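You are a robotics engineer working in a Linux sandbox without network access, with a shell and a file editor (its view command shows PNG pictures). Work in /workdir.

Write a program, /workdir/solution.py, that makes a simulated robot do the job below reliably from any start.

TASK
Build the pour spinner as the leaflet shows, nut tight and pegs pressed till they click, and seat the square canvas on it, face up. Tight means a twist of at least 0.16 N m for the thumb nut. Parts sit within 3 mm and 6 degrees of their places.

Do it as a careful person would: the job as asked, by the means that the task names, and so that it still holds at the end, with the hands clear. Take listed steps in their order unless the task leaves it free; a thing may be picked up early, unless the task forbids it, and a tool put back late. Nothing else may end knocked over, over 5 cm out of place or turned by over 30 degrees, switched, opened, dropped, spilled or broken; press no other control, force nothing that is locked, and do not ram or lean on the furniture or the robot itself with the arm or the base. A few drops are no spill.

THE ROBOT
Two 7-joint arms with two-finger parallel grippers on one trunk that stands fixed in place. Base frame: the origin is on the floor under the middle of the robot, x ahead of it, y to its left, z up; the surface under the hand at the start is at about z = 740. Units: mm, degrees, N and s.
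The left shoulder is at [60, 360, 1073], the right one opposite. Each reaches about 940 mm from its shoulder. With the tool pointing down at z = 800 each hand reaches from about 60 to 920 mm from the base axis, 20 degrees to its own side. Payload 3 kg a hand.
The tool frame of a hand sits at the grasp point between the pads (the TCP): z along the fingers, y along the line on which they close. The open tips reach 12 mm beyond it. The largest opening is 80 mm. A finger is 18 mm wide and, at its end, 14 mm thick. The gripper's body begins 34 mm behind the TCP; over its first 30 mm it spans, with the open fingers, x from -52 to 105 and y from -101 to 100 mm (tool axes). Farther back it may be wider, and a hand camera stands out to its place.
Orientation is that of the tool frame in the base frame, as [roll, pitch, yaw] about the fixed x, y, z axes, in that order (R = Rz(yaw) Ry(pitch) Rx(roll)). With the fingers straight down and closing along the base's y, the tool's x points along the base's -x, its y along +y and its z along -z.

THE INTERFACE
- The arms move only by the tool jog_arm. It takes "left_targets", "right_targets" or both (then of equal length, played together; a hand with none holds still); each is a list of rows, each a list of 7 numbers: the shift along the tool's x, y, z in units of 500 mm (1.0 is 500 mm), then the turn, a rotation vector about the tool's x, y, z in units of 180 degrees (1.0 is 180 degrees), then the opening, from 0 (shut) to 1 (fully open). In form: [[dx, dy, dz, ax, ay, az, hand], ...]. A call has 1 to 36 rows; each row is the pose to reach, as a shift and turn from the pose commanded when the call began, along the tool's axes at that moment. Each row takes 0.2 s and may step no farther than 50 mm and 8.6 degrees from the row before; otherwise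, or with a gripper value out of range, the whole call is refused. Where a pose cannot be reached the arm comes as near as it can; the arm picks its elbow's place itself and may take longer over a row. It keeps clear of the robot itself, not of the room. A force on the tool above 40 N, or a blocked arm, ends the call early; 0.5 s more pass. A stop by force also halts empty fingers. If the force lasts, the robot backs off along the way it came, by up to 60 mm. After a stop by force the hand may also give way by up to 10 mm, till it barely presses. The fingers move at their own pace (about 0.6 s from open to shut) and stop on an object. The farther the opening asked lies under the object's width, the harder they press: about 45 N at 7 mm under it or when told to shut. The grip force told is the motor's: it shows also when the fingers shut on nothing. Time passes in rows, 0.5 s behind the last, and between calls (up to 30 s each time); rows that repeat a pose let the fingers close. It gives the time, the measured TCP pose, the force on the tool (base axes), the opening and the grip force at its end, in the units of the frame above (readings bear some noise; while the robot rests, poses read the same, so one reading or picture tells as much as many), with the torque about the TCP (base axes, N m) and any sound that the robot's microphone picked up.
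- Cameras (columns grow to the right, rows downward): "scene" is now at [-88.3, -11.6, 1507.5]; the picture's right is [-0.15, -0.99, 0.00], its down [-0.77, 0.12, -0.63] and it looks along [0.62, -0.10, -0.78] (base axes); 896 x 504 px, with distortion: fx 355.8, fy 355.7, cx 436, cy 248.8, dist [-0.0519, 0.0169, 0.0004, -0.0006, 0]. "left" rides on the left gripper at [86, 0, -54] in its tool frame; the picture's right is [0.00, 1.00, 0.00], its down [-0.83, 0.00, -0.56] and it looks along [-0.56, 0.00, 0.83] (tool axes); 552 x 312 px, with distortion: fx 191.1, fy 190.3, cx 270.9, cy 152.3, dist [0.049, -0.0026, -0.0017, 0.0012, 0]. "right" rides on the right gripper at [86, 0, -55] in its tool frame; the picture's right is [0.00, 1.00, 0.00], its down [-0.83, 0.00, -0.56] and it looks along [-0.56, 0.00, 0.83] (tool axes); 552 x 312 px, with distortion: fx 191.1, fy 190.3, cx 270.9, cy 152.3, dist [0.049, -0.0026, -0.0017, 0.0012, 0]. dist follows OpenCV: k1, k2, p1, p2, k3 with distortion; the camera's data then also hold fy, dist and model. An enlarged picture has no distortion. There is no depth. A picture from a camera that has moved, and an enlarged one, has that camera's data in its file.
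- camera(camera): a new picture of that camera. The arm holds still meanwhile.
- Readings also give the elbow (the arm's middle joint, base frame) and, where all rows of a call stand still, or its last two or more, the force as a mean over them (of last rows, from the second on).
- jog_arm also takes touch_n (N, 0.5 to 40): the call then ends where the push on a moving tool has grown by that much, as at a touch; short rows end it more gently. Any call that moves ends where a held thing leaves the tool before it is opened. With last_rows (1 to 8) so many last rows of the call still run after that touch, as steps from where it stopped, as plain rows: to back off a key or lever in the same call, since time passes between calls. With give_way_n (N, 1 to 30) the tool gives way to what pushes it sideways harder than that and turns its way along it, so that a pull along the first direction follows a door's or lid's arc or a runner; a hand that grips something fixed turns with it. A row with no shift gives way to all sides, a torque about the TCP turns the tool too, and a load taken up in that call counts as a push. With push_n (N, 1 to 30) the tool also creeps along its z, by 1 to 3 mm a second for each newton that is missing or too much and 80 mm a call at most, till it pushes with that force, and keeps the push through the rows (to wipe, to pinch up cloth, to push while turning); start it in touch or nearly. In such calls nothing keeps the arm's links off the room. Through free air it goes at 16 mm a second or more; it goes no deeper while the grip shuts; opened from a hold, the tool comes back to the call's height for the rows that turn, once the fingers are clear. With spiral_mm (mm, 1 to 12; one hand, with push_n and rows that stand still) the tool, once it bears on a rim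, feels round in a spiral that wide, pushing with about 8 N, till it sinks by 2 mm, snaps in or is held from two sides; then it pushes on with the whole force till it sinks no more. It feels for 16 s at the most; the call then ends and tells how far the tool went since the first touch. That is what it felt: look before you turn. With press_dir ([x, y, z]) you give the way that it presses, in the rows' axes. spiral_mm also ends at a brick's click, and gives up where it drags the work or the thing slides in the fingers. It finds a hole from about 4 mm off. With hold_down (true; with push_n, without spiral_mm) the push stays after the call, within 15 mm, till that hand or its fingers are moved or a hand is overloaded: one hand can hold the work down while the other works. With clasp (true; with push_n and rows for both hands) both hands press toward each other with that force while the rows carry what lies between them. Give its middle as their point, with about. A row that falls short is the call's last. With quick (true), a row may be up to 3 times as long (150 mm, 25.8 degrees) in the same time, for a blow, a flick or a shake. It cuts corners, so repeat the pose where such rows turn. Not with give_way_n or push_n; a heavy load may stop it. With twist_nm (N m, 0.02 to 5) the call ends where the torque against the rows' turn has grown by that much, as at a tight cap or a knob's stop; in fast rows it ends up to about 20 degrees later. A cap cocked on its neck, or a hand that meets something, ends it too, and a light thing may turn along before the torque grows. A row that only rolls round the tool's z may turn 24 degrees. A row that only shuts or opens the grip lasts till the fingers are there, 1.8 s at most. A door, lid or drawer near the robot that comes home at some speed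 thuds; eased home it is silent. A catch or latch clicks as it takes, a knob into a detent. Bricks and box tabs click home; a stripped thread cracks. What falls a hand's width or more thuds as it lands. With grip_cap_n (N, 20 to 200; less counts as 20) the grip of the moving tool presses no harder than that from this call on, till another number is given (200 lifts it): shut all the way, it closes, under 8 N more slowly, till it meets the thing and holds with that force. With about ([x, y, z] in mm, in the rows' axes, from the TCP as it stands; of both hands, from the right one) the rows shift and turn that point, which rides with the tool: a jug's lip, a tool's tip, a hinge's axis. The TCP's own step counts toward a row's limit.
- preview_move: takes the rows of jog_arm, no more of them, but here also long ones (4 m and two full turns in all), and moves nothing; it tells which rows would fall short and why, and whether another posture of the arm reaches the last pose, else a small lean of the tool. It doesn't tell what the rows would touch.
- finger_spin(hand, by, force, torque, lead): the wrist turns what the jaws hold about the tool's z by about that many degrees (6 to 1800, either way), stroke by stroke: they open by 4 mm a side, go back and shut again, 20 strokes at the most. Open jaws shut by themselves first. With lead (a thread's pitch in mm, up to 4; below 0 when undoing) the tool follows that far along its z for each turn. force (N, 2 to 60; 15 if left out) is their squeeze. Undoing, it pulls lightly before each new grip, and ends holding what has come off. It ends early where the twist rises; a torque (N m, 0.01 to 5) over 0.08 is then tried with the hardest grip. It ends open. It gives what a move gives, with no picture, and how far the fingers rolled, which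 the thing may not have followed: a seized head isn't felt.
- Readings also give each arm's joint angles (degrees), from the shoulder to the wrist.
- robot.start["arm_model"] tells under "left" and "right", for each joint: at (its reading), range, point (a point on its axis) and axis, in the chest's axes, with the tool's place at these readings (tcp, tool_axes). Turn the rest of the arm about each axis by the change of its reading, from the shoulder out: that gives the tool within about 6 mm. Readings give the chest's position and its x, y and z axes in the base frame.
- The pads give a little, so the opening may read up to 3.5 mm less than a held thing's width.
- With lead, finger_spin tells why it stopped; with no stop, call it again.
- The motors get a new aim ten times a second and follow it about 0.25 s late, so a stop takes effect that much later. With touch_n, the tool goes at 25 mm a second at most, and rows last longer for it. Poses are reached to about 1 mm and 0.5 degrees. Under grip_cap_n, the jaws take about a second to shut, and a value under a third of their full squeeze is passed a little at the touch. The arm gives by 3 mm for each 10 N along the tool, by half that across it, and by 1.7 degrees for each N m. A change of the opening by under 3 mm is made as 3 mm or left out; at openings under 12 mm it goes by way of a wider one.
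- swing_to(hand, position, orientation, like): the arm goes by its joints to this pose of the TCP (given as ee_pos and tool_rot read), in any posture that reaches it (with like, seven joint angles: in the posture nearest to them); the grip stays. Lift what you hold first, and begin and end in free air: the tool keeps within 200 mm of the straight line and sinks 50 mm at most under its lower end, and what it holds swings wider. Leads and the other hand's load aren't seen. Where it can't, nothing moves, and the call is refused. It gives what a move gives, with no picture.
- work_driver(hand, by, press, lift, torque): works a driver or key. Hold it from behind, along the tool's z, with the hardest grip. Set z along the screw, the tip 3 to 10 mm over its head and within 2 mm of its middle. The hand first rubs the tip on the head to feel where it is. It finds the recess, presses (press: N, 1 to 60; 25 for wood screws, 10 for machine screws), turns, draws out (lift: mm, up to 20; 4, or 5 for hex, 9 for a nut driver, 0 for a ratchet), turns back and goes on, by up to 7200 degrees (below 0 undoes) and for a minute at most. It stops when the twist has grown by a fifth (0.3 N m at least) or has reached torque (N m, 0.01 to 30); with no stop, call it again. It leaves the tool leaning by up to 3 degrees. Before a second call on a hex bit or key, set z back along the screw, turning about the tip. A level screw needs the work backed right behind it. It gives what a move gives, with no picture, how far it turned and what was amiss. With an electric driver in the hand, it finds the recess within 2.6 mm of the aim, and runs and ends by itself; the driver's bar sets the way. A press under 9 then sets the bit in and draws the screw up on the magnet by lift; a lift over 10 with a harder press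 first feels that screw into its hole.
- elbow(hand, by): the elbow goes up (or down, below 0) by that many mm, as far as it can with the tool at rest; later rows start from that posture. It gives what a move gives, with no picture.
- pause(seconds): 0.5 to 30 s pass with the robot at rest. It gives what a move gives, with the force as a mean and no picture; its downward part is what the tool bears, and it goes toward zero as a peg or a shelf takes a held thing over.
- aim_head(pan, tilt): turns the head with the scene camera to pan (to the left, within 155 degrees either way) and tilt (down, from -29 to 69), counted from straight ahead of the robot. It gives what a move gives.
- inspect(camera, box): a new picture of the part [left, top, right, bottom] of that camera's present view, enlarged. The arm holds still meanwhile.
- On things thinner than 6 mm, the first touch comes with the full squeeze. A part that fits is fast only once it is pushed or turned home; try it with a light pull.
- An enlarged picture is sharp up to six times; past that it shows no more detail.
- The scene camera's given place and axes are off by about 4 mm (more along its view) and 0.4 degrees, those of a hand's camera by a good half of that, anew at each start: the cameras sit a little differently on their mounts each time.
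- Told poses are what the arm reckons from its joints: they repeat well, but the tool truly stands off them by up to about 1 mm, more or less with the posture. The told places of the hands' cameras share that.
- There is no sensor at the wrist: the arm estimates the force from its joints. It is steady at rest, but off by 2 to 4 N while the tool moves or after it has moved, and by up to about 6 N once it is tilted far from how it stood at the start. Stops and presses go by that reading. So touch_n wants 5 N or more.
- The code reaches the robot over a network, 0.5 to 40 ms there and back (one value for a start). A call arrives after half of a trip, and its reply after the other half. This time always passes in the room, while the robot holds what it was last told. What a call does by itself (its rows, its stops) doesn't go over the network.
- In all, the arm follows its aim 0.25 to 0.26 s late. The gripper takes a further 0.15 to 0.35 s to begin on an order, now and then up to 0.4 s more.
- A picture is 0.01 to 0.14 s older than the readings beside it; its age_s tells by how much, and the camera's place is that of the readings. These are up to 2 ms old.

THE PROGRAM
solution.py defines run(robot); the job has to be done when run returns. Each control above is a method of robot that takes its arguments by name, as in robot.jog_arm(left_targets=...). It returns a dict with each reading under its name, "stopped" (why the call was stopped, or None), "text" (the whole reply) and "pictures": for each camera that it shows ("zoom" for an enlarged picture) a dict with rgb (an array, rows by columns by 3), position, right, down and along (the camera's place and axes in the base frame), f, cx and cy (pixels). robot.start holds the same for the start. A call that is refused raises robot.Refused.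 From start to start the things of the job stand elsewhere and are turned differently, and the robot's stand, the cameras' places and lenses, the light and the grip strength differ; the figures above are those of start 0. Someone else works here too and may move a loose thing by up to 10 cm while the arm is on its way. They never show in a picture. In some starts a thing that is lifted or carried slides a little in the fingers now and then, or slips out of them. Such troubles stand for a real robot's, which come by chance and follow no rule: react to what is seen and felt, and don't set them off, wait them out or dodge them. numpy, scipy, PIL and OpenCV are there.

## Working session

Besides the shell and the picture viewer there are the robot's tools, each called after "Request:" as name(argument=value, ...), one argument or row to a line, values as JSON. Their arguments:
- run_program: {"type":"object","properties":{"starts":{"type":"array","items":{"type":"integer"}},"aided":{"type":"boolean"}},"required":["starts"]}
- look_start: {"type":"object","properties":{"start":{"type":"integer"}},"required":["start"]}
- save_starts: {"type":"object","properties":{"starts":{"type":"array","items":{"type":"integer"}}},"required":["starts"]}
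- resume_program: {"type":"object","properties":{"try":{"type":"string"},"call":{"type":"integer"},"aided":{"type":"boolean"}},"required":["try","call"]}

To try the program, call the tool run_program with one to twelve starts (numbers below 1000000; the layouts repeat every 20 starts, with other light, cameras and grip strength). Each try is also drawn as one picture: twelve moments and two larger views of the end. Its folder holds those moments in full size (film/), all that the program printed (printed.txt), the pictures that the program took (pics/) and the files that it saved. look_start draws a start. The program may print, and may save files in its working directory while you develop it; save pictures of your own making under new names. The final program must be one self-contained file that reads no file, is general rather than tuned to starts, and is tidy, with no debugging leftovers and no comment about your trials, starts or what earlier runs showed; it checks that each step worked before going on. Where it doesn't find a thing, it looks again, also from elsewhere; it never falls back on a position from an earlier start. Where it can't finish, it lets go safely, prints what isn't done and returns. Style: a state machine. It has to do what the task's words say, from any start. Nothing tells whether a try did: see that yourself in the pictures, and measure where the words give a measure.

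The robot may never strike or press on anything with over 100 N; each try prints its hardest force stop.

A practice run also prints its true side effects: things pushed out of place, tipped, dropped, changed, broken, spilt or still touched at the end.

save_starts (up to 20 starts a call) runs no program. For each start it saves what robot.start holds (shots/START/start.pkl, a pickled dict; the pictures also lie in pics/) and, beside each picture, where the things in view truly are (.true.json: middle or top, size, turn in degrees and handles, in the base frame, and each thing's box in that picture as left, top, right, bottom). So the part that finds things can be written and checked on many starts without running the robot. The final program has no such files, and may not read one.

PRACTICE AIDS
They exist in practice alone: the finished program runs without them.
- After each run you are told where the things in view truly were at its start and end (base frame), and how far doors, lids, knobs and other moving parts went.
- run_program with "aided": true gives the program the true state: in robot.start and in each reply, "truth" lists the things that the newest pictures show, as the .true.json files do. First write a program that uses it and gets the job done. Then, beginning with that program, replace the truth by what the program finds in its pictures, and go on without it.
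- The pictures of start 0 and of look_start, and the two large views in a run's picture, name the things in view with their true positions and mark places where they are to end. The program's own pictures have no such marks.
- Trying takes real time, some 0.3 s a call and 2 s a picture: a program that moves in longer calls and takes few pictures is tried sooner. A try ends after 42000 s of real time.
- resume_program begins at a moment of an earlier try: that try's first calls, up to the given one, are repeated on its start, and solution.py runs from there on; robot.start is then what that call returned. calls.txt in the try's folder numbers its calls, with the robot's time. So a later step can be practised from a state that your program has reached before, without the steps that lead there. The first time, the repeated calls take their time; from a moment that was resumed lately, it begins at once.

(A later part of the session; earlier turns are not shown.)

```bash
cd /workdir && cat src/70_job*
```

```text
# ------------------------------------------------------------------ the job

STEPS = ("ring", "hub", "blue arm", "orange arm", "nut", "peg", "peg", "peg", "peg", "canvas")

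# The hand's yaw for fitting each part, which lays the cross out as the leaflet shows it.
FITTING_YAWS = {"ring": 45, "hub": 45, "blue arm": -45, "orange arm": 45, "nut": 135}

PALM_DEPTH, THREAD_PITCH, NUT_TORQUE, PEG_PRESS = 34.0, 1.25, 0.27, 30
GOOD_FIT = {"nut": 0.55, "hub": 0.7, "canvas": 0.7}
MOVES_PER_STEP = 60


class State(Enum):
    SURVEY = auto()
    NEXT_STEP = auto()
    SEARCH = auto()
    APPROACH = auto()
    GRASP = auto()
    SET_DOWN = auto()
    OFFER = auto()
    SLIDE_ON = auto()
    SCREW_ON = auto()
    PRESS_ON = auto()
    CHECK = auto()
    TAKE_CANVAS = auto()
    SEAT_CANVAS = auto()
    CHECK_CANVAS = auto()
    RECOVER = auto()
    FINISH = auto()
    DONE = auto()


def convincing(kind, fit):
    return fit.score > GOOD_FIT.get(kind, 0.75)


class Builder:
    """The state machine. Each state is the method of the same name, and returns the state to go on with."""

    def __init__(self, robot):
        self.robot = robot
        self.head, self.fitter, self.helper = Head(robot), Arm(robot, "right"), Arm(robot, "left")
        self.arms, self.arm = (self.fitter, self.helper), self.fitter
        self.bench = self.part = self.plan = self.grip = self.seat = None
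        self.step, self.moves, self.trouble = 0, 0, None
        self.shifted = []

    def run(self, state=State.SURVEY):
        while state is not State.DONE:
            self.moves += 1
            if self.moves > MOVES_PER_STEP:
                state = State.FINISH
            try:
                state = getattr(self, state.name.lower())()
            except (Trouble, self.robot.Refused) as trouble:
                self.trouble = trouble
                state = State.DONE if state is State.FINISH else State.RECOVER

    # -------------------------------------------------------------- moving about

    def travel(self, goal, opening=None):
        """Takes the working arm to a pose, over all that stands on the bench."""
        arm = self.arm
        arm.opening = arm.opening if opening is None else opening
        body = hand_cloud(round(max(arm.width, arm.opening)))
        if arm.held_width:
            body = np.vstack([body, self.grip(self.part.shape.cloud)])
        terrain = self.bench.terrain(self.part if arm.held_width else None)
        path = arm.chain.sweep(arm.aim, goal, 22 if arm.held_width else 36)
        needed = vec(*(pose.p[2] + max(0.0, terrain.lift(pose(body), 22) + 14) for pose in path))
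        needed = np.max([needed, np.append(needed[1:], 0), np.append(0, needed[:-1])], axis=0)
        heights = np.minimum(np.maximum.accumulate(needed), np.maximum.accumulate(needed[::-1])[::-1])
        arm.move(*map(Pose.at_height, path, heights), goal, step=28 if arm.held_width else 45)
        arm.settle()

    def park(self):
        self.travel(self.arm.parking)
        self.arm.straighten()

    def use(self, arm):
        if arm is not self.arm:
            self.park()
            self.arm = arm

    def withdraw(self, height=HOVER):
        self.arm.move(self.arm.aim.raised(height), step=20)

    # -------------------------------------------------------------- looking

    def look_at(self, points, margin):
        """An enlarged picture by the working hand, which knows what the other parts hide."""
        view = self.arm.look_at(points, margin)
        for thing in self.bench.fitted:
            view.cover.add(thing.shape, thing.pose, edges=False)
        return view

    def vantages(self, base):
        """High places from which the hands overlook the bench."""
        places = ((self.helper, -120, 330, 0), (self.helper, 40, 260, -60), (self.fitter, -60, -250, 0),
                  (self.fitter, -20, 0, 20))
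        for arm, ahead, left, yaw in places:
            out = (base + (ahead, left, 0) - arm.chain.shoulder) * (1, 1, 0)
            place = arm.chain.shoulder + unit(out) * min(norm(out), 680)
            yield arm, Pose(place, fingers_down(yaw) @ turn((0, 20, 0))).at_height(base[2] + 320)

    def overlook(self, base):
        """From parking: wide pictures by both hands. The fitter stays over the base."""
        views = []
        for arm, pose in self.vantages(base):
            if arm is not self.arm:
                self.arm.move(self.arm.parking)
                self.arm = arm
            arm.opening = WIDE_OPEN / 2
            arm.move(pose)
            arm.settle()
            if not arm.calibrated:
                arm.calibrate()
            views.append(arm.look_wide())
        return views

    def work_area(self):
        corners = [self.bench.base.pose.p + (ahead, left, 0) for ahead in (-380, 200) for left in (-430, 380)]
        return self.head.look_at(np.array(corners), 0)

    def take_stock(self, views):
        """Lists the loose parts anew; later pictures make up for what the first does not show."""
        base, loose = self.bench.base.pose.p, [thing for thing in self.bench.loose if thing.kind == "canvas"]
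        for kind, count in Counter(STEPS[self.step:-1]).items():
            found = []
            for view in views:
                if len(found) < count:
                    for fit in find_parts(view, kind, self.bench.z, lambda p: p[0] < base[0] + 200):
                        thing = Thing(kind, fit.pose)
                        if all(norm(thing.middle - other.middle) > 18 for other in found + self.bench.fitted):
                            found.append(thing)
            loose += found[:count]
        self.bench.loose = loose

    def locate(self, part):
        """The exact pose of a part that should lie under the hand, or None."""
        view = self.look_at(part.pose(part.shape.corners), 18)
        if part.kind.endswith("arm"):
            fit = refine(part.shape, part.pose, [view], ON_SUPPORT, reach=6)
            return fit.pose if convincing(part.kind, fit) and colour_share(view, part.kind, fit.pose) > 0.7 else None
        return best_fit(find_parts(view, part.kind, self.bench.z, lambda p: norm(p - part.middle) < 20)).pose

    def measure_base(self):
        base, views = self.bench.base, []
        for yaw in (0, 90):
            self.travel(Pose(base.pose.p + UP * 130, fingers_down(yaw)))
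            views.append(self.arm.look_at(base.pose(base.shape.corners), 10))
            base.pose = refine(base.shape, base.pose, views, ROUND_ON_SUPPORT, reach=6).pose
            views.append(self.arm.look_at(base.pose([UP * 60, UP * SPINDLE_TOP]), 12))
        fit = refine(base.shape, base.pose, views, UNTURNED)
        if fit.score < 0.5:
            raise Trouble("the base does not show clearly")
        return fit.pose

    def measure_cross(self):
        """Follows the fitted parts round, as far as they have turned on the spindle."""
        rotor, axis = self.bench.rotor(), self.bench.base.pose
        view = self.arm.look_at(axis(rotor.corners), 10)
        if self.arm.held_width:
            view.cover.add(self.part.shape, self.arm.pose @ self.grip, edges=False)
        fit = refine(rotor, axis, [view], ON_PIN)
        if fit.score < 0.6:
            fit = best_fit(refine(rotor, level(axis.p, yaw), [view], ON_PIN, reach=6) for yaw in range(-90, 90, 6))
        if fit.score < 0.5:
            raise Trouble("the spinner does not show clearly")
        self.bench.spin(fit.pose.yaw)

    def measure_grip(self):
        """Sees how the part sits in the fingers now, for it may have slid."""
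        tool, shape = self.arm.pose, self.part.shape
        view = self.arm.look_at((tool @ self.grip)(shape.corners.clip(-35, 35)), 14)
        tool = self.arm.pose

        def fit_from(along, down, pitch, freedom):
            guess = tool @ Pose((along, 0, down), turn((0, pitch, 0))) @ self.grip
            return refine(shape, guess, [view], freedom, tool.R)

        fit = fit_from(0, 0, 0, (5, 0.5, 0.15, 0.3, 5, 0.3))
        if fit.score < 0.85:
            slid = best_fit(fit_from(*guess, (9, 0.5, 9, 0.3, 15, 0.3))
                            for guess in product((-7, 0, 7), (0, 5), (-15, 0, 15)))
            fit = slid if slid.score > fit.score + 0.08 else fit
        self.grip = tool.inv() @ fit.pose
        return convincing(self.part.kind, fit)

    # -------------------------------------------------------------- states: finding and taking

    def survey(self):
        for arm in self.arms:
            arm.move(arm.aim.at_height(arm.parking.p[2]), arm.parking)
        for pan in (None, -25, 10):
            if pan is not None:
                self.robot.aim_head(pan=pan, tilt=48)
            wide = self.head.look_wide()
            seen = find_flat(wide, "base", BENCH_GUESS)
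            if seen.score > 0.7:
                break
        else:
            raise Trouble("the base is not to be seen")
        views = self.overlook(seen.pose.p)
        self.bench = Bench(level(refine(SHAPES["base"], seen.pose, views[-1:], ROUND_ON_SUPPORT, reach=20).pose.p))
        try:
            base = level(self.measure_base().p)
        finally:
            self.bench = None
        self.head.agree(level(seen.pose.p), base)
        self.bench = bench = Bench(base)
        self.park()
        views.insert(0, self.work_area())
        canvas = find_flat(views[0], "canvas", bench.z + REST_TOP).pose
        canvas = refine(SHAPES["canvas"], canvas, views, ON_SUPPORT, reach=6).pose
        bench.loose.append(Thing("canvas", canvas))
        bench.fixtures.append(Thing("rest", canvas.at_height(bench.z)))
        self.take_stock(views)
        heights = carve_heights(views, bench.z)
        leaflet = refine(SHAPES["leaflet"], find_leaflet(heights, base).pose, views, ON_SUPPORT, reach=10)
        bench.set_clutter(heights, leaflet.pose)
        return State.NEXT_STEP

    def in_the_way(self):
        """Small parts that the finished cross would keep the hand from."""
        base = self.bench.base.pose.p
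        cross = [Thing("blue arm", level(base + UP * SEATS["canvas"], yaw)) for yaw in (45, -45)]
        return [part for part in self.bench.loose
                if part.kind in ("nut", "peg") and part not in self.shifted and norm(part.middle - base) < 215
                and all(cost > 1 for cost, *_ in Planner(self.bench, part, self.fitter, cross).grasps())]

    def next_step(self):
        if self.step == len(STEPS):
            return State.FINISH
        kind = STEPS[self.step]
        parts = (kind == "blue arm" and self.in_the_way()) or [part for part in self.bench.loose if part.kind == kind]
        if not parts:
            return State.SEARCH
        if kind == "canvas":
            self.part = parts[0]
            return State.TAKE_CANVAS
        self.part = min(parts, key=lambda part: (part.pose.tilt > 4, (self.choose(part) or [math.inf])[0]))
        return State.APPROACH

    def search(self):
        self.park()
        self.take_stock([self.work_area()])
        if not any(part.kind == STEPS[self.step] for part in self.bench.loose):
            self.take_stock(self.overlook(self.bench.base.pose.p))
            self.moves += 15
        return State.NEXT_STEP

    def choose(self, part):
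        return Planner(self.bench, part, self.fitter).plan(self.arms, shift=part.kind != STEPS[self.step])

    def approach(self):
        plan = self.choose(self.part)
        if plan is None:
            self.shifted.append(self.part)
            return State.SEARCH if self.part.kind == STEPS[self.step] else State.NEXT_STEP
        self.use(plan.arm)
        self.travel(plan.grasp.raised(HOVER), plan.width + JAW_PLAY)
        pose = self.locate(self.part)
        if pose is None:
            return State.SEARCH
        self.part.pose = pose
        self.plan = self.choose(self.part)
        if self.plan and self.plan.arm is self.arm and max(self.plan.grasp.gap(plan.grasp)) < 20:
            return State.GRASP
        return State.APPROACH

    def grasp(self):
        arm, grasp = self.arm, self.plan.grasp
        arm.opening = self.plan.width + JAW_PLAY
        arm.move(grasp.raised(HOVER), grasp.raised(32), step=15)
        if arm.feel(grasp, step=5, force=8) > 3:
            raise Trouble("the fingers met something on their way down")
        arm.grip(self.plan.width)
        self.grip = Pose(arm.pose.p, grasp.R).inv() @ self.part.pose
        self.withdraw()
        return State.OFFER if self.plan.release is None else State.SET_DOWN

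    def set_down(self):
        arm, part = self.arm, self.part
        release = Planner(self.bench, part, self.fitter).release(arm, arm.joints, arm.aim, self.grip, round(arm.width))[1]
        if release is None:
            raise Trouble("there is no room to set the part down")
        self.travel(release.raised(32))
        arm.feel(release, step=5)
        part.pose = arm.pose @ self.grip
        arm.open(round(arm.width) + 2 * JAW_PLAY, rows=3)
        if part.pose.tilt < 30:
            part.pose = level(part.pose.p, part.pose.yaw).at_height(self.bench.z)
        self.withdraw()
        self.shifted.append(part)
        return State.NEXT_STEP

    # -------------------------------------------------------------- states: fitting

    def seat_for(self, kind):
        """Where the next part of a kind belongs, turned as the hand is to hold it."""
        base, fitted = self.bench.base.pose.p + UP * SEATS[kind], self.bench.fitted
        drift = next((wrap(thing.pose.yaw - FITTING_YAWS[thing.kind], period)
                      for name, period in (("blue arm", 180), ("hub", 90)) for thing in fitted if thing.kind == name), 0)
        if kind == "canvas":
            return level(base, 90 + wrap(drift, 90))
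        if kind != "peg":
            return level(base, FITTING_YAWS[kind] + (kind != "nut") * drift)
        studs = [level(base + STUD_REACH * heading(yaw + drift), wrap(yaw + drift - 90, 180) + 90)
                 for yaw in (45, 135, 225, 315)]
        return next(stud for stud in studs if all(norm(stud.p - thing.pose.p) > 20 for thing in fitted))

    def holding_at(self, height):
        """The hand's pose that holds the part square over its seat, with its underside at a height over the bench."""
        tool = self.seat.at_height(self.bench.z + height) @ self.grip.inv()
        spin = wrap(self.seat.yaw - hand_yaw(tool))
        if self.part.kind in ("hub", "blue arm", "orange arm"):
            spin = 90 * round(spin / 90)
        return tool.turned(turn(UP * spin), self.seat.p)

    @property
    def pin_top(self):
        return SEATS["peg"] + STUD_HEIGHT if self.part.kind == "peg" else SPINDLE_TOP

    def offer(self):
        kind, taken = self.part.kind, self.grip
        self.seat = self.seat_for(kind)
        self.travel(self.holding_at(self.pin_top + 22))
        if kind == "peg":
            self.measure_cross()
            self.seat = self.seat_for(kind)
        if not self.measure_grip() or taken.gap(self.grip)[1] > (4 if kind in ("nut", "peg") else 12):
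            return State.SET_DOWN
        self.arm.move(self.holding_at(self.pin_top + 4), step=10)
        self.arm.settle()
        self.arm.heard = ""
        return {"nut": State.SCREW_ON, "peg": State.PRESS_ON}.get(kind, State.SLIDE_ON)

    def height_held(self):
        return (self.arm.pose @ self.grip).p[2] - self.bench.z

    def lower_onto_pin(self, depth, enough):
        """Lowers the part's underside to depth, feeling round for the hole unless it gets down to enough."""
        arm, start = self.arm, self.holding_at(self.pin_top + 2)
        arm.feel(start, start.raised(depth - self.pin_top - 2))
        if self.height_held() > enough:
            arm.push(8, spiral_mm=3)
            arm.feel(arm.aim.raised(depth - self.height_held()))
        if self.height_held() > enough:
            self.withdraw(self.pin_top + 15 - self.height_held())
            raise Trouble(f"the {self.part.kind} did not go on")

    def let_go(self):
        self.part.pose = self.arm.pose @ self.grip
        self.arm.open(WIDTHS[self.part.kind] + JAW_PLAY)
        self.withdraw(self.bench.z + 135 - self.arm.aim.p[2])
        self.arm.settle()
        return State.CHECK

    def slide_on(self):
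        """The palm keeps the ring from being led all the way down; it slides the last bit by itself."""
        palm = self.arm.pose.p[2] - self.bench.z + PALM_DEPTH - self.height_held()
        depth = max(SEATS[self.part.kind] - 1, SPINDLE_TOP + 2.5 - palm)
        self.lower_onto_pin(depth, depth + 3.5)
        return self.let_go()

    def screw_on(self):
        arm = self.arm
        self.lower_onto_pin(SEATS["nut"], SPINDLE_TOP - 1.5)
        start, arm.held_width = arm.pose, None
        for _ in range(5):
            arm.command("finger_spin", by=1800, force=15, torque=NUT_TORQUE, lead=THREAD_PITCH)
            arm.opening = round(arm.width)
            if arm.stopped:
                break
            arm.move(*arm.chain.sweep(arm.aim, start.at_height(arm.aim.p[2])))
        return self.let_go()

    def press_on(self):
        self.lower_onto_pin(SEATS["peg"] - 1, self.pin_top - 3)
        self.arm.push(PEG_PRESS, rows=6)
        return self.let_go()

    def check(self):
        part = self.part
        seat = level(self.seat.p, part.pose.yaw)
        view = self.look_at(seat(part.shape.corners), 12)
        fit = refine(part.shape, seat, [view], ON_PIN)
        if fit.score < 0.5 or norm(fit.pose.p - seat.p) > 2.5:
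            raise Trouble(f"the {part.kind} does not sit in its place")
        part.pose = level(seat.p, fit.pose.yaw)
        return self.step_done()

    def step_done(self):
        self.bench.loose.remove(self.part)
        self.bench.fitted.append(self.part)
        self.step, self.moves = self.step + 1, 0
        return State.NEXT_STEP

    # -------------------------------------------------------------- states: the canvas

    def measure_canvas(self, freedom):
        canvas = self.part
        self.travel(Pose(canvas.middle + (-25, 0, 130), fingers_down(0) @ turn((0, 15, 0))), WIDE_OPEN)
        view = self.arm.look_at(canvas.pose(canvas.shape.corners), 20)
        fit = refine(canvas.shape, canvas.pose, [view], freedom, reach=8)
        if not convincing("canvas", fit):
            raise Trouble("the canvas is not where it was")
        canvas.pose = fit.pose

    def take_canvas(self):
        self.use(self.fitter)
        arm, bench, canvas = self.arm, self.bench, self.part
        self.travel(Pose(bench.base.pose.p + (-25, 0, 180), fingers_down(0) @ turn((0, 15, 0))), WIDE_OPEN)
        self.measure_cross()
        self.measure_canvas(ON_SUPPORT)
        canvas.pose = level(canvas.pose.p, 80 + wrap(canvas.pose.yaw - 80, 90))
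        way = scoop(canvas.pose, REST_HALF_WIDTH, bench.terrain(canvas))
        self.travel(way.beside.raised(30))
        rotor, axis = bench.rotor(), bench.base.pose
        self.head.agree(refine(rotor, axis, [self.head.look_at(axis(rotor.corners), 15)], ON_SUPPORT).pose, axis)
        if arm.feel(way.beside, way.under, step=5, force=10) > 3 or arm.feel(way.pinch, step=5, force=12) > 3:
            raise Trouble("the hand met something at the canvas")
        arm.jog([arm.aim] * 8, np.linspace(WIDE_OPEN, CANVAS_THICKNESS + 2, 8))
        arm.grip(CANVAS_THICKNESS)
        self.grip = EDGE_GRIP.inv()
        self.withdraw(30)
        return State.SEAT_CANVAS

    def seat_canvas(self):
        arm, canvas = self.arm, self.part
        self.seat = self.seat_for("canvas")
        way = scoop(self.seat, PEG_RIM, Terrain(heights_with(self.bench.clutter, self.bench.fixtures)))
        tipped = way.pinch @ EDGE_GRIP.inv()
        self.travel(tipped.raised(22) @ self.grip.inv())
        held = arm.pose @ self.grip
        views = [arm.look_wide(), self.head.look_at(held(canvas.shape.corners), 25)]
        fit = refine(canvas.shape, held, views, (9, 0.3, 9, 2, 9, 1), arm.pose.R, reach=6)
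        self.grip = arm.pose.inv() @ fit.pose
        pinch = tipped @ self.grip.inv()
        arm.move(pinch.raised(13), step=8)
        arm.settle()
        arm.feel(pinch.raised(11), pinch, step=2, force=5)
        arm.open(WIDE_OPEN, rows=10)
        canvas.pose = self.seat
        arm.feel(way.under, way.beside, step=5, force=10)
        self.withdraw(40)
        return State.CHECK_CANVAS

    def check_canvas(self):
        self.measure_canvas(ANYWHERE)
        distance, angle = self.part.pose.gap(self.seat)
        if distance > 3 or angle > 4:
            raise Trouble("the canvas does not sit on the pegs")
        return self.step_done()

    # -------------------------------------------------------------- states: setbacks and the end

    def recover(self):
        if self.bench is None:
            return State.SURVEY
        if self.part.kind == "canvas":
            return State.FINISH
        if self.arm.held_width:
            return State.SET_DOWN
        self.arm.open(min(WIDE_OPEN, round(self.arm.width) + JAW_PLAY))
        self.withdraw()
        return State.SEARCH

    def finish(self):
        if self.step < len(STEPS):
            print(f"Not fitted: {', '.join(STEPS[self.step:])}. Last trouble: {self.trouble}.")
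        if self.bench is not None:
            self.park()
        return State.DONE


def run(robot):
    Builder(robot).run()
```

```bash
cd /workdir && cat dev/build.py dev/hooks.py dev/hooks2.py dev/base.py; ls runs/012_start0 runs/012_start4 | head -40
```

```text
"""build.py [final | RUN CALL [STATE]] [+extra.py]"""
import sys, glob, pickle, base64
args=[a for a in sys.argv[1:] if not a.startswith('+')]; extra=[a[1:] for a in sys.argv[1:] if a.startswith('+')]
src=''.join(open(f).read() for f in sorted(glob.glob('/workdir/src/*.py')))
if args!=['final']:
    src+=open('/workdir/dev/hooks.py').read()+open('/workdir/dev/hooks2.py').read()
    if args:
        cks=[]
        with open(glob.glob(f'/workdir/runs/{args[0]}*/ck.pkl')[0],'rb') as f:
            while True:
                try: cks.append(pickle.load(f))
                except EOFError: break
        n,name,blob=[c for c in cks if c[0]==int(args[1]) and (len(args)<3 or c[1]==args[2])][0]
        src+=f'\n_RESUME = ({n}, {name!r}, {base64.b64encode(blob)!r})\n'; print('resume at',n,name,len(blob))
    for e in extra: src+=open(e).read()
compile(src,'solution.py','exec'); open('/workdir/solution.py','w').write(src)

# ---- dev hooks
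import pickle, time, traceback
np.set_printoptions(precision=2, suppress=True, linewidth=170)
_LOG = []
def log(*a):
    with open('dev.txt', 'a') as f: print(f'[{_N[0]}]', *a, file=f)
_N = [0]
def fmt(P): return 'None' if P is None else f'{P.p.round(2)} rv{turn_of(P.R).round(1)}'
class Proxy:
    def __init__(s, robot):
        s._r = robot; s.start = robot.start; s.Refused = robot.Refused
        s._f = open('calls.pkl', 'wb'); pickle.dump(('start', {}, dict(robot.start)), s._f)
    def __getattr__(s, name):
        def call(**kw):
            _N[0] += 1
            try: r = getattr(s._r, name)(**kw)
            except s.Refused as e:
                pickle.dump((name, kw, str(e)), s._f); log('REFUSED', name, e); raise
            pickle.dump((name, kw, dict(r)), s._f); s._f.flush()
            extra = [l for l in r['text'].split('\n') if not l.startswith(('left_', 'right_', 'chest', 'head pan', 't: '))]
            side = 'left' if 'left_targets' in kw or kw.get('hand') == 'left' else 'right'
            with open('trace.txt', 'a') as f:
                print(_N[0], r.get('t'), name, side[0], {k: (len(v) if 'targets' in k else v) for k, v in kw.items()}, *(r.get(side + '_' + k, '') for k in ('ee_pos', 'tool_rot', 'ft_force', 'width', 'finger_force', 'joint angles')), ' | '.join(extra)[:400] if name not in ('inspect', 'camera') else '', file=f)
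            return r
        return call

def _wrap_states():
    for st in State:
        if st is State.DONE: continue
        def make(name, f):
            def g(self):
                import copy
                r = self.robot; objs = [self, self.head, self.fitter, self.helper]
                for o in objs: o.robot = None
                try: pickle.dump((name, self), open(f'ck_{_N[0]:03d}_{name}.pkl', 'wb')) if False else _save(name, self)
                finally:
                    for o in objs: o.robot = r
                t = time.process_time()
                log('==', name, self.part.kind if self.part else '', fmt(self.part.pose) if self.part and name in ('approach', 'grasp') else '')
                try: return f(self)
                except (Trouble, r.Refused) as e:
                    log('TROUBLE', e); print(f'[{_N[0]}] {name} {self.part.kind if self.part else ""}: {str(e)[:90]}'); raise
                finally:
                    if time.process_time() - t > 8: log('cpu', round(time.process_time() - t, 1))
            return g
        setattr(Builder, st.name.lower(), make(st.name.lower(), getattr(Builder, st.name.lower())))
def _flat(o, memo):
    if isinstance(o, Shape): return ('@shape', next(k for k, v in SHAPES.items() if v is o))
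    if isinstance(o, tuple) and hasattr(o, '_fields'): return ('@nt', type(o).__name__, [_flat(x, memo) for x in o])
    if isinstance(o, Exception): return str(o)
    if isinstance(o, (list, tuple)): return ('@seq', isinstance(o, tuple), [_flat(x, memo) for x in o])
    if isinstance(o, (Builder, Eye, Bench, Thing, Pose, Chain)):
        if id(o) in memo: return ('@ref', id(o))
        memo[id(o)] = o
        return ('@obj', type(o).__name__, id(o), {k: ({**v, 'rgb': np.zeros(np.shape(v['rgb']), np.uint8)} if k == 'lens' else _flat(v, memo)) for k, v in vars(o).items()})
    return o
def _unflat(o, memo):
    if not (isinstance(o, tuple) and o and isinstance(o[0], str) and o[0][:1] == '@'): return o
    if o[0] == '@shape': return SHAPES[o[1]]
    if o[0] == '@nt': return globals()[o[1]](*[_unflat(x, memo) for x in o[2]])
    if o[0] == '@seq': return (tuple if o[1] else list)(_unflat(x, memo) for x in o[2])
    if o[0] == '@ref': return memo[o[1]]
    x = memo[o[2]] = object.__new__(globals()[o[1]])
    for k, v in o[3].items(): x.__dict__[k] = _unflat(v, memo)
    return x
def _save(name, b):
    import zlib
    with open('ck.pkl', 'ab') as f: pickle.dump((_N[0], name, zlib.compress(pickle.dumps(_flat(b, {})), 1)), f)
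def _wrap_fn(owner, name, show):
    f = getattr(owner, name) if owner else globals()[name]
    def g(*a, **k):
        r = f(*a, **k); s = show(r, *a)
        if s: log('  ', name, s)
        return r
    setattr(owner, name, g) if owner else globals().__setitem__(name, g)
def _show_refine(r, shape, guess, *a):
    import sys
    fr = sys._getframe(2).f_code.co_name
    if fr in ('find_parts', '<genexpr>') or sys._getframe(3).f_code.co_name == '<genexpr>': return None
    return f'{fr} {next((k for k, v in SHAPES.items() if v is shape), "")} s={r.score:.2f} at {r.pose.p.round(1)} d={(r.pose.p - guess.p).round(2)} r={turn_of(r.pose.R @ guess.R.T).round(1)}'
_RESUME = None
def _install():
    _wrap_states()
    _wrap_fn(None, 'refine', _show_refine)
    _wrap_fn(None, 'find_parts', lambda r, v, kind, *a: kind + ' ' + ' | '.join(f'{f.score:.2f} {f.pose(SHAPES[kind].middle).round()} t{f.pose.tilt:.0f}' for f in r))
    _wrap_fn(Builder, 'choose', lambda r, b, part: 'None' if r is None else f'{r.arm.name} cost {r.cost:.1f} {r.grasp.p.round()} yaw {hand_yaw(r.grasp):.0f} lean {angle_between(r.grasp.R[:, 2], -UP):.0f} ' + ('direct' if r.release is None else f'release {r.release.p.round()}'))
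    _wrap_fn(Builder, 'measure_grip', lambda r, b, *a: f'{r} {fmt(b.grip)}')
    _wrap_fn(None, 'scoop', lambda r, *a: ' '.join(f'{p.p.round()} dip {90 - angle_between(p.R[:, 2], -UP):.1f}' for p in r))
def run(robot):
    _install()
    proxy = Proxy(robot)
    if _RESUME is None:
        b, state = Builder(proxy), State.SURVEY
    else:
        import zlib, base64
        n, name, blob = _RESUME; _N[0] = n
        b, state = _unflat(pickle.loads(zlib.decompress(base64.b64decode(blob))), {}), State[name.upper()]
        for o in (b, b.head, b.fitter, b.helper): o.robot = proxy
    state = globals().get('_before', lambda b, s: s)(b, state)
    b.run(state)
    print('steps done', b.step, 'cpu', round(time.process_time()))
import glob, pickle, json, sys, time
for _f in sorted(glob.glob('/workdir/src/*.py')): exec(compile(open(_f).read(),_f,'exec'))
np.set_printoptions(precision=2,suppress=True,linewidth=170)
def truth(s):
    seen={}
    for f in glob.glob(f'/workdir/shots/{s%20}/pics/*.true.json'):
        for t in json.load(open(f))['things']: seen[(t['name'],tuple(t['centre']))]=t
    return list(seen.values())
def grid(ims,cols,f='/workdir/pics/m.png'):
    h=max(i.shape[0] for i in ims); w=max(i.shape[1] for i in ims)
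    ims=[cv2.copyMakeBorder(np.ascontiguousarray(i if i.ndim==3 else np.dstack([i]*3)).astype(np.uint8),0,h-i.shape[0],0,w-i.shape[1],0) for i in ims]
    while len(ims)%cols: ims.append(ims[0]*0)
    cv2.imwrite(f,np.vstack([np.hstack(ims[i:i+cols]) for i in range(0,len(ims),cols)])[...,::-1])
def calls(run):
    out=[]
    with open(glob.glob(f'/workdir/runs/{run}*/calls.pkl')[0],'rb') as f:
        while True:
            try: out.append(pickle.load(f))
            except EOFError: return out
def fmt(P): return 'None' if P is None else f'{P.p.round(2)} rv{turn_of(P.R).round(1)}'
class _R: pass
def hand_views(run,mount,side='right',start=None):
    C=calls(run); r=_R(); r.start=start or C[0][2]; A=Arm(r,side); A.mount=Pose(mount,A.mount.R); out={}
    for n,(name,kw,rep) in enumerate(C):
        if isinstance(rep,str) or n==0: continue
        if side+'_ee_pos' in rep: A.read(rep)
        if kw.get('camera')==side:
            v=A.view_of(list(rep['pictures'].values())[0]); v.tool=A.pose; v.w=A.width; out[n]=v
    return out
def draw(v,*items,z=1.5):
    im=cv2.resize(v.rgb,None,fx=z,fy=z,interpolation=cv2.INTER_CUBIC)
    for (sh,P),c in zip(items,[(0,255,0),(255,0,255),(255,255,0),(0,255,255)]*4):
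        pts=P(sh.outline(P.inv()(v.pose.p))[0]); pts=pts[~v.cover.hides(pts,v.pose.p,-.8)]
        for u in (v.project(pts)+.5)*z-.5:
            if 0<=u[0]<im.shape[1]-1 and 0<=u[1]<im.shape[0]-1: im[int(round(u[1])),int(round(u[0]))]=c
    return im
def hmap(H,z=1): return cv2.resize(cv2.applyColorMap((np.sqrt(np.clip(H/270,0,1))*255).astype(np.uint8)[::-1,::-1].copy(),cv2.COLORMAP_TURBO)[...,::-1],None,fx=z,fy=z,interpolation=0)
runs/012_start0:
calls.pkl
calls.txt
ck.pkl
dev.txt
film
film.png
pics
printed.txt
solution.py
trace.txt

runs/012_start4:
calls.pkl
calls.txt
ck.pkl
dev.txt
film
film.png
pics
printed.txt
solution.py
trace.txt
```

```bash
cd /workdir && wc -l runs/012_start*/dev.txt runs/012_start*/trace.txt; cut -c1-190 runs/012_start0/dev.txt | sed -n 40,135p
```

```text
   161 runs/012_start0/dev.txt
   249 runs/012_start4/dev.txt
   248 runs/012_start0/trace.txt
   304 runs/012_start4/trace.txt
   962 total
[57]    measure_grip True [-0.17 -0.06 15.09] rv[  0.  179.8  -0. ]
[59] == slide_on hub 
[63] == check hub 
[64]    refine check hub s=0.83 at [610.5 -89.4 776.8] d=[-0.14  0.65 -0.18] r=[ 0.2 -0.2  0.1]
[64] == next_step hub 
[64]    choose right cost 22.1 [ 719. -134.  757.] yaw 151 lean 24 release [323. 130. 758.]
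[64] == approach peg [ 713.41 -147.08  752.99] rv[-47.3  80.7  47.3]
[64]    choose right cost 22.1 [ 719. -134.  757.] yaw 151 lean 24 release [323. 130. 758.]
[67]    find_parts peg 0.96 [ 722. -134.  753.] t90
[67]    choose right cost 17.2 [ 721. -133.  757.] yaw 151 lean 24 release [373.  80. 758.]
[67] == grasp peg [ 714.64 -146.22  752.97] rv[-47.2  80.7  47.2]
[71] == set_down peg 
[77] == next_step peg 
[77]    choose right cost 4.9 [499.  66. 755.] yaw 179 lean 0 direct
[77] == approach blue arm [565.25  64.14 740.97] rv[ 0.   0.  -1.2]
[77]    choose right cost 4.9 [499.  66. 755.] yaw 179 lean 0 direct
[81]    refine locate blue arm s=0.93 at [567.8  65.3 740.9] d=[ 2.56  1.13 -0.11] r=[-0.  -0.   0.3]
[81]    choose right cost 5.0 [502.  66. 755.] yaw 179 lean 0 direct
[81] == grasp blue arm [567.81  65.27 740.86] rv[ 0. -0. -1.]
[85] == offer blue arm 
[89]    refine fit_from blue arm s=0.93 at [609.7 -90.3 844. ] d=[-0.58 -0.08 -0.01] r=[ 0.1  0.1 -0. ]
[89]    measure_grip True [66.49 -0.08 14.35] rv[-180.    -0.     0.2]
[91] == slide_on blue arm 
[95] == check blue arm 
[96]    refine check blue arm s=0.86 at [610.8 -89.9 793.1] d=[0.24 0.22 0.11] r=[0.1 0.  0.2]
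[96] == next_step blue arm 
[96]    choose right cost 5.1 [576. 111. 755.] yaw -177 lean 0 direct
[96] == approach orange arm [628.16 113.83 740.97] rv[0.  0.  2.6]
[96]    choose right cost 5.1 [576. 111. 755.] yaw -177 lean 0 direct
[100]    refine locate orange arm s=0.93 at [631.1 115.2 740.9] d=[ 2.98  1.4  -0.04] r=[ 0.  -0.   0.3]
[100]    choose right cost 3.2 [579. 113. 755.] yaw -177 lean 0 direct
[100] == grasp orange arm [631.14 115.24 740.94] rv[0.  0.  2.9]
[104] == offer orange arm 
[108]    refine fit_from orange arm s=0.89 at [611.6 -90.5 843.5] d=[ 0.48  0.1  -0.02] r=[-0.   0.  -0.2]
[108]    measure_grip True [51.58  0.13 14.28] rv[180.    0.3  -0. ]
[110] == slide_on orange arm 
[114] TROUBLE the orange arm did not go on
[114] == recover orange arm 
[114] == set_down orange arm 
[119] == next_step orange arm 
[119]    choose right cost 0.0 [491. 103. 755.] yaw 60 lean 0 direct
[119] == approach orange arm [470.39  68.02 740.99] rv[  -0.    -0.  -120.3]
[119]    choose right cost 0.0 [491. 103. 755.] yaw 60 lean 0 direct
[122]    refine locate orange arm s=0.89 at [470.5  68.3 740.9] d=[ 0.11  0.29 -0.05] r=[-0.   0.   0.4]
[122]    choose right cost 0.0 [490. 103. 755.] yaw 60 lean 0 direct
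[122] == grasp orange arm [470.5   68.31 740.94] rv[  -0.    -0.  -119.9]
[126] == offer orange arm 
[129]    refine fit_from orange arm s=0.95 at [609.4 -91.2 844.4] d=[-0.58 -0.74 -0.01] r=[-0.6  0.6  0.1]
[129]    measure_grip True [41.02 -0.2  13.57] rv[-180.     0.2    1.3]
[131] == slide_on orange arm 
[135] TROUBLE the orange arm did not go on
[135] == recover orange arm 
[135] == set_down orange arm 
[140] == next_step orange arm 
[140]    choose right cost 0.0 [490. 103. 755.] yaw 60 lean 0 direct
[140] == approach orange arm [470.51  67.84 740.99] rv[  -0.    -0.  -119.8]
[140]    choose right cost 0.0 [490. 103. 755.] yaw 60 lean 0 direct
[143]    refine locate orange arm s=0.95 at [470.6  68.3 741. ] d=[ 0.09  0.44 -0.03] r=[-0.   0.  -0.4]
[143]    choose right cost 0.0 [491. 103. 755.] yaw 60 lean 0 direct
[143] == grasp orange arm [470.61  68.29 740.95] rv[  -0.    -0.  -120.2]
[147] == offer orange arm 
[150]    refine fit_from orange arm s=0.89 at [610.1 -90.3 844.1] d=[ 0.05 -0.02 -0.01] r=[-0.4  0.4  0.1]
[150]    measure_grip True [39.67 -0.23 13.66] rv[180.   -0.2  -1. ]
[152] == slide_on orange arm 
[158] == check orange arm 
[159]    refine check orange arm s=0.84 at [610.3 -89.9 792.5] d=[-0.28  0.17 -0.49] r=[-0.1  0.   0. ]
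[159] == next_step orange arm 
[159]    choose right cost 0.4 [ 486. -221.  755.] yaw -0 lean 0 direct
[159] == approach nut [ 486.24 -221.05  740.98] rv[-0.  0. -0.]
[159]    choose right cost 0.4 [ 486. -221.  755.] yaw -0 lean 0 direct
[162]    find_parts nut 0.77 [ 488. -221.  748.] t0
[162]    choose right cost 0.5 [ 488. -221.  755.] yaw -0 lean 0 direct
[162] == grasp nut [ 487.94 -220.79  740.98] rv[-0.  0. -0.]
[166] == offer nut 
[170]    refine fit_from nut s=0.66 at [610.4 -90.2 844.5] d=[-0.04  0.15 -0.  ] r=[-0.8 -0.8  0. ]
[170]    measure_grip True [ 5.51  0.12 11.7 ] rv[  0.  164.1  -0. ]
[170] == set_down nut 
[175] == next_step nut 
[175]    choose right cost 0.2 [470.  69. 755.] yaw 170 lean 0 direct
[175] == approach nut [470.38  68.54 740.99] rv[  0.   0. 140.]
[175]    choose right cost 0.2 [470.  69. 755.] yaw 170 lean 0 direct
[178]    find_parts nut 0.79 [467.  72. 748.] t0
[178]    choose right cost 0.0 [467.  72. 755.] yaw 165 lean 0 direct
[178] == grasp nut [466.81  71.53 740.96] rv[ 0. -0. -0.]
[182] == offer nut 
[185]    refine fit_from nut s=0.64 at [611.2 -89.6 843.1] d=[ 0.08  0.04 -0.  ] r=[-0.7 -0.7  0. ]
[185]    measure_grip True [-6.38  0.09 17.16] rv[178.  -23.4  -4.4]
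[187] == screw_on nut 
[192] == check nut 
[193]    refine check nut s=0.21 at [610.6 -90.1 810.5] d=[ 0.01 -0.01 -0.49] r=[-0.  0. -0.]
[193] TROUBLE the nut does not sit in its place
[193] == recover nut 
[195] == search nut 
[198]    find_parts nut 
[198]    find_parts peg 0.97 [368.  80. 753.] t90 | 0.95 [661. 167. 753.] t90 | 0.91 [ 460. -344.  753.] t90 | 0.89 [355. -45. 753.] t90
[212]    find_parts nut 
```

```bash
cd /workdir && awk '($1>=90 && $1<=95) || ($1>=105 && $1<=114) || ($1>=127 && $1<=135) || ($1>=148 && $1<=158)' runs/012_start0/trace.txt | sed -e "s/'right_targets'/n/" -e 's/\[[^]]*, [^]]*, [^]]*, [^]]*, [^]]*, [^]]*, [^]]*\]//' | cut -c1-380
```

```text
90 133.9 jog_arm r {n: 2} [657.7, -136.5, 840.3] [180.0, 0.0, 135.4] [-1.2, -0.1, 0.3] 23.4 45.2  right joints allow a turn about the tool's z of: [80.0, -310.0]
91 135.0 pause r {'seconds': 0.5} [657.8, -136.9, 840.4] [-180.0, 0.0, 135.3] [-0.5, -0.2, -0.2] 23.4 45.0  
92 137.9 jog_arm r {n: 12, 'touch_n': 6} [658.2, -136.8, 807.2] [180.0, 0.0, 135.1] [-0.1, -1.1, 2.7] 23.4 45.7  right joints allow a turn about the tool's z of: [80.0, -310.0]
93 139.0 jog_arm r {n: 1} [658.0, -136.8, 806.0] [180.0, 0.0, 135.1] [0.3, 0.4, 1.7] 35.6 0.1  right joints allow a turn about the tool's z of: [80.0, -310.0]
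94 140.4 jog_arm r {n: 4} [657.7, -137.5, 875.5] [180.0, 0.0, 135.1] [-0.2, 1.0, -1.3] 35.6 0.0  right joints allow a turn about the tool's z of: [80.0, -310.0]
95 141.4 pause r {'seconds': 0.5} [657.9, -137.3, 875.5] [180.0, 0.0, 135.1] [-0.3, 1.2, -1.1] 35.6 0.0  
105 160.7 jog_arm r {n: 20} [636.7, -26.6, 857.7] [179.9, -0.2, -112.7] [-1.7, -0.3, 0.3] 23.4 44.1  right joints allow a turn about the tool's z of: [180.0, -200.0]
106 162.0 jog_arm r {n: 4} [648.0, -54.0, 857.9] [-179.9, 0.0, -134.6] [-1.4, 0.8, -0.6] 23.4 45.0  right joints allow a turn about the tool's z of: [160.0, -220.0]
107 163.0 pause r {'seconds': 0.5} [647.8, -53.8, 857.8] [-179.9, 0.0, -134.6] [-1.6, 0.8, -0.7] 23.4 45.0  
108 None inspect r {'camera': 'right', 'box': [12, 0, 536, 296]}       
109 164.0 jog_arm r {n: 2} [646.7, -53.0, 840.7] [-179.9, 0.0, -134.6] [-0.1, -0.5, 0.4] 23.4 44.6  right joints allow a turn about the tool's z of: [160.0, -220.0]
110 165.0 pause r {'seconds': 0.5} [646.7, -53.1, 840.4] [-179.9, 0.0, -134.6] [-0.1, -0.5, 0.3] 23.4 44.7  
111 167.9 jog_arm r {n: 12, 'touch_n': 6} [646.8, -53.2, 814.8] [-180.0, -0.2, -134.5] [-1.0, 0.0, 1.2] 23.4 44.7  right joints allow a turn about the tool's z of: [160.0, -220.0] | stopped in row 12 (right hand): the force on the tool changed by as much as was asked; the commanded pose now lies on the row's line, as far along as the tool got
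112 185.0 jog_arm r {n: 3, 'push_n': 8, 'press_dir': [-0.003490651415223732, 1.227316859253591e-16, 0.9999939076577904], 'spiral_mm': 3} [645.0, -51.7, 813.9] [179.6, -0.4, -132.9] [1.4, -0.8, 4.4] 23.4 45.4  right joints allow a turn about the tool's z of: [170.0, -220.0] | the right tool went since the first touch: [-1.9, 1.3, -0.7]
113 186.1 jog_arm r {n: 3, 'touch_n': 6} [644.6, -52.0, 813.9] [179.7, -0.4, -132.8] [0.5, -1.7, 1.0] 23.4 45.0  right joints allow a turn about the tool's z of: [170.0, -220.0] | stopped in row 3 (right hand): the force on the tool changed by as much as was asked; the commanded pose now lies on the row's line, as far along as the tool got
114 187.0 jog_arm r {n: 2} [642.8, -51.7, 850.4] [179.8, 0.3, -132.8] [-0.7, 0.3, -2.2] 23.4 44.9  right joints allow a turn about the tool's z of: [170.0, -220.0]
127 208.0 jog_arm r {n: 13} [638.2, -62.0, 858.1] [180.0, 0.0, -135.0] [-0.8, 1.1, -0.9] 23.4 45.2  right joints allow a turn about the tool's z of: [170.0, -220.0]
128 209.0 pause r {'seconds': 0.5} [638.2, -62.0, 858.0] [180.0, 0.0, -135.0] [-1.0, 1.1, -1.2] 23.4 44.6  
129 None inspect r {'camera': 'right', 'box': [39, 24, 505, 287]}       
130 210.0 jog_arm r {n: 2} [639.1, -61.1, 840.5] [-179.8, 0.7, -135.0] [0.3, -0.4, 0.6] 23.4 45.2  right joints allow a turn about the tool's z of: [170.0, -220.0]
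131 211.0 pause r {'seconds': 0.5} [639.2, -61.1, 839.9] [-179.9, 0.7, -135.0] [0.5, -0.4, 0.2] 23.4 44.7  
132 213.3 jog_arm r {n: 12, 'touch_n': 6} [639.2, -61.2, 822.8] [180.0, 0.2, -135.1] [0.6, 1.1, 0.3] 23.4 45.2  right joints allow a turn about the tool's z of: [170.0, -220.0] | stopped in row 9 (right hand): the force on the tool changed by as much as was asked; the commanded pose now lies on the row's line, as far along as the tool got
133 219.0 jog_arm r {n: 3, 'push_n': 8, 'press_dir': [0.003490651415223732, -1.227316859253591e-16, 0.9999939076577904], 'spiral_mm': 3} [639.0, -62.6, 814.3] [-180.0, 0.6, -135.2] [-0.9, 0.8, 0.6] 23.4 45.4  right joints allow a turn about the tool's z of: [170.0, -220.0] | the right tool went since the first touch: [-0.2, -2.1, -8.5] | stopped in row 3 (right hand): it sank a
134 220.1 jog_arm r {n: 3, 'touch_n': 6} [639.1, -62.5, 813.6] [-180.0, 0.6, -135.2] [-0.8, 0.9, -1.4] 23.4 45.4  right joints allow a turn about the tool's z of: [170.0, -220.0] | stopped in row 3 (right hand): the force on the tool changed by as much as was asked; the commanded pose now lies on the row's line, as far along as the tool got
135 221.0 jog_arm r {n: 2} [639.0, -62.9, 851.6] [-180.0, 0.6, -135.2] [-0.2, -0.4, -1.0] 23.4 44.6  right joints allow a turn about the tool's z of: [170.0, -220.0]
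148 241.4 jog_arm r {n: 13} [638.0, -62.3, 858.0] [-179.8, 0.2, -134.9] [-0.5, 0.7, 0.1] 23.4 44.7  right joints allow a turn about the tool's z of: [170.0, -220.0]
149 242.4 pause r {'seconds': 0.5} [637.8, -62.0, 858.0] [-179.8, 0.2, -134.9] [-0.6, 0.8, 0.0] 23.4 44.7  
150 None inspect r {'camera': 'right', 'box': [39, 25, 503, 287]}       
151 243.3 jog_arm r {n: 2} [638.2, -62.1, 840.3] [179.9, 0.6, -134.8] [-2.0, -0.2, -0.4] 23.4 44.8  right joints allow a turn about the tool's z of: [170.0, -220.0]
152 244.3 pause r {'seconds': 0.5} [638.1, -62.2, 840.0] [179.9, 0.6, -134.8] [-2.0, -0.6, -0.5] 23.4 44.8  
153 247.2 jog_arm r {n: 12, 'touch_n': 6} [638.4, -61.7, 814.6] [179.9, 0.4, -134.8] [-1.4, 0.1, 0.6] 23.4 45.2  right joints allow a turn about the tool's z of: [170.0, -220.0] | stopped in row 12 (right hand): the force on the tool changed by as much as was asked; the commanded pose now lies on the row's line, as far along as the tool got
154 256.1 jog_arm r {n: 3, 'push_n': 8, 'press_dir': [0.0069812602979615525, -0.001745285833477191, 0.9999741076557989], 'spiral_mm': 3} [636.7, -60.7, 806.2] [179.9, -1.1, -132.3] [-1.8, 0.5, 2.5] 23.4 45.7  right joints allow a turn about the tool's z of: [170.0, -220.0] | the right tool went since the first touch: [-1.6, 0.9, -8.4] | stopped in row 3 (right hand): it sank an
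155 256.8 jog_arm r {n: 1, 'touch_n': 6} [636.8, -60.6, 806.1] [179.9, -1.2, -132.3] [-1.6, 0.5, 3.3] 23.4 45.2  right joints allow a turn about the tool's z of: [170.0, -220.0]
156 258.0 jog_arm r {n: 1} [636.6, -60.9, 804.6] [179.6, -0.7, -132.3] [-0.6, 0.5, 0.6] 35.6 0.1  right joints allow a turn about the tool's z of: [170.0, -220.0]
157 259.3 jog_arm r {n: 4} [636.7, -61.1, 875.8] [179.6, -0.7, -132.3] [-0.5, -0.8, -1.8] 35.6 0.0  right joints allow a turn about the tool's z of: [170.0, -220.0]
158 260.3 pause r {'seconds': 0.5} [636.8, -61.1, 875.5] [179.6, -0.7, -132.3] [-0.6, -0.9, -1.8] 35.6 0.1  
```

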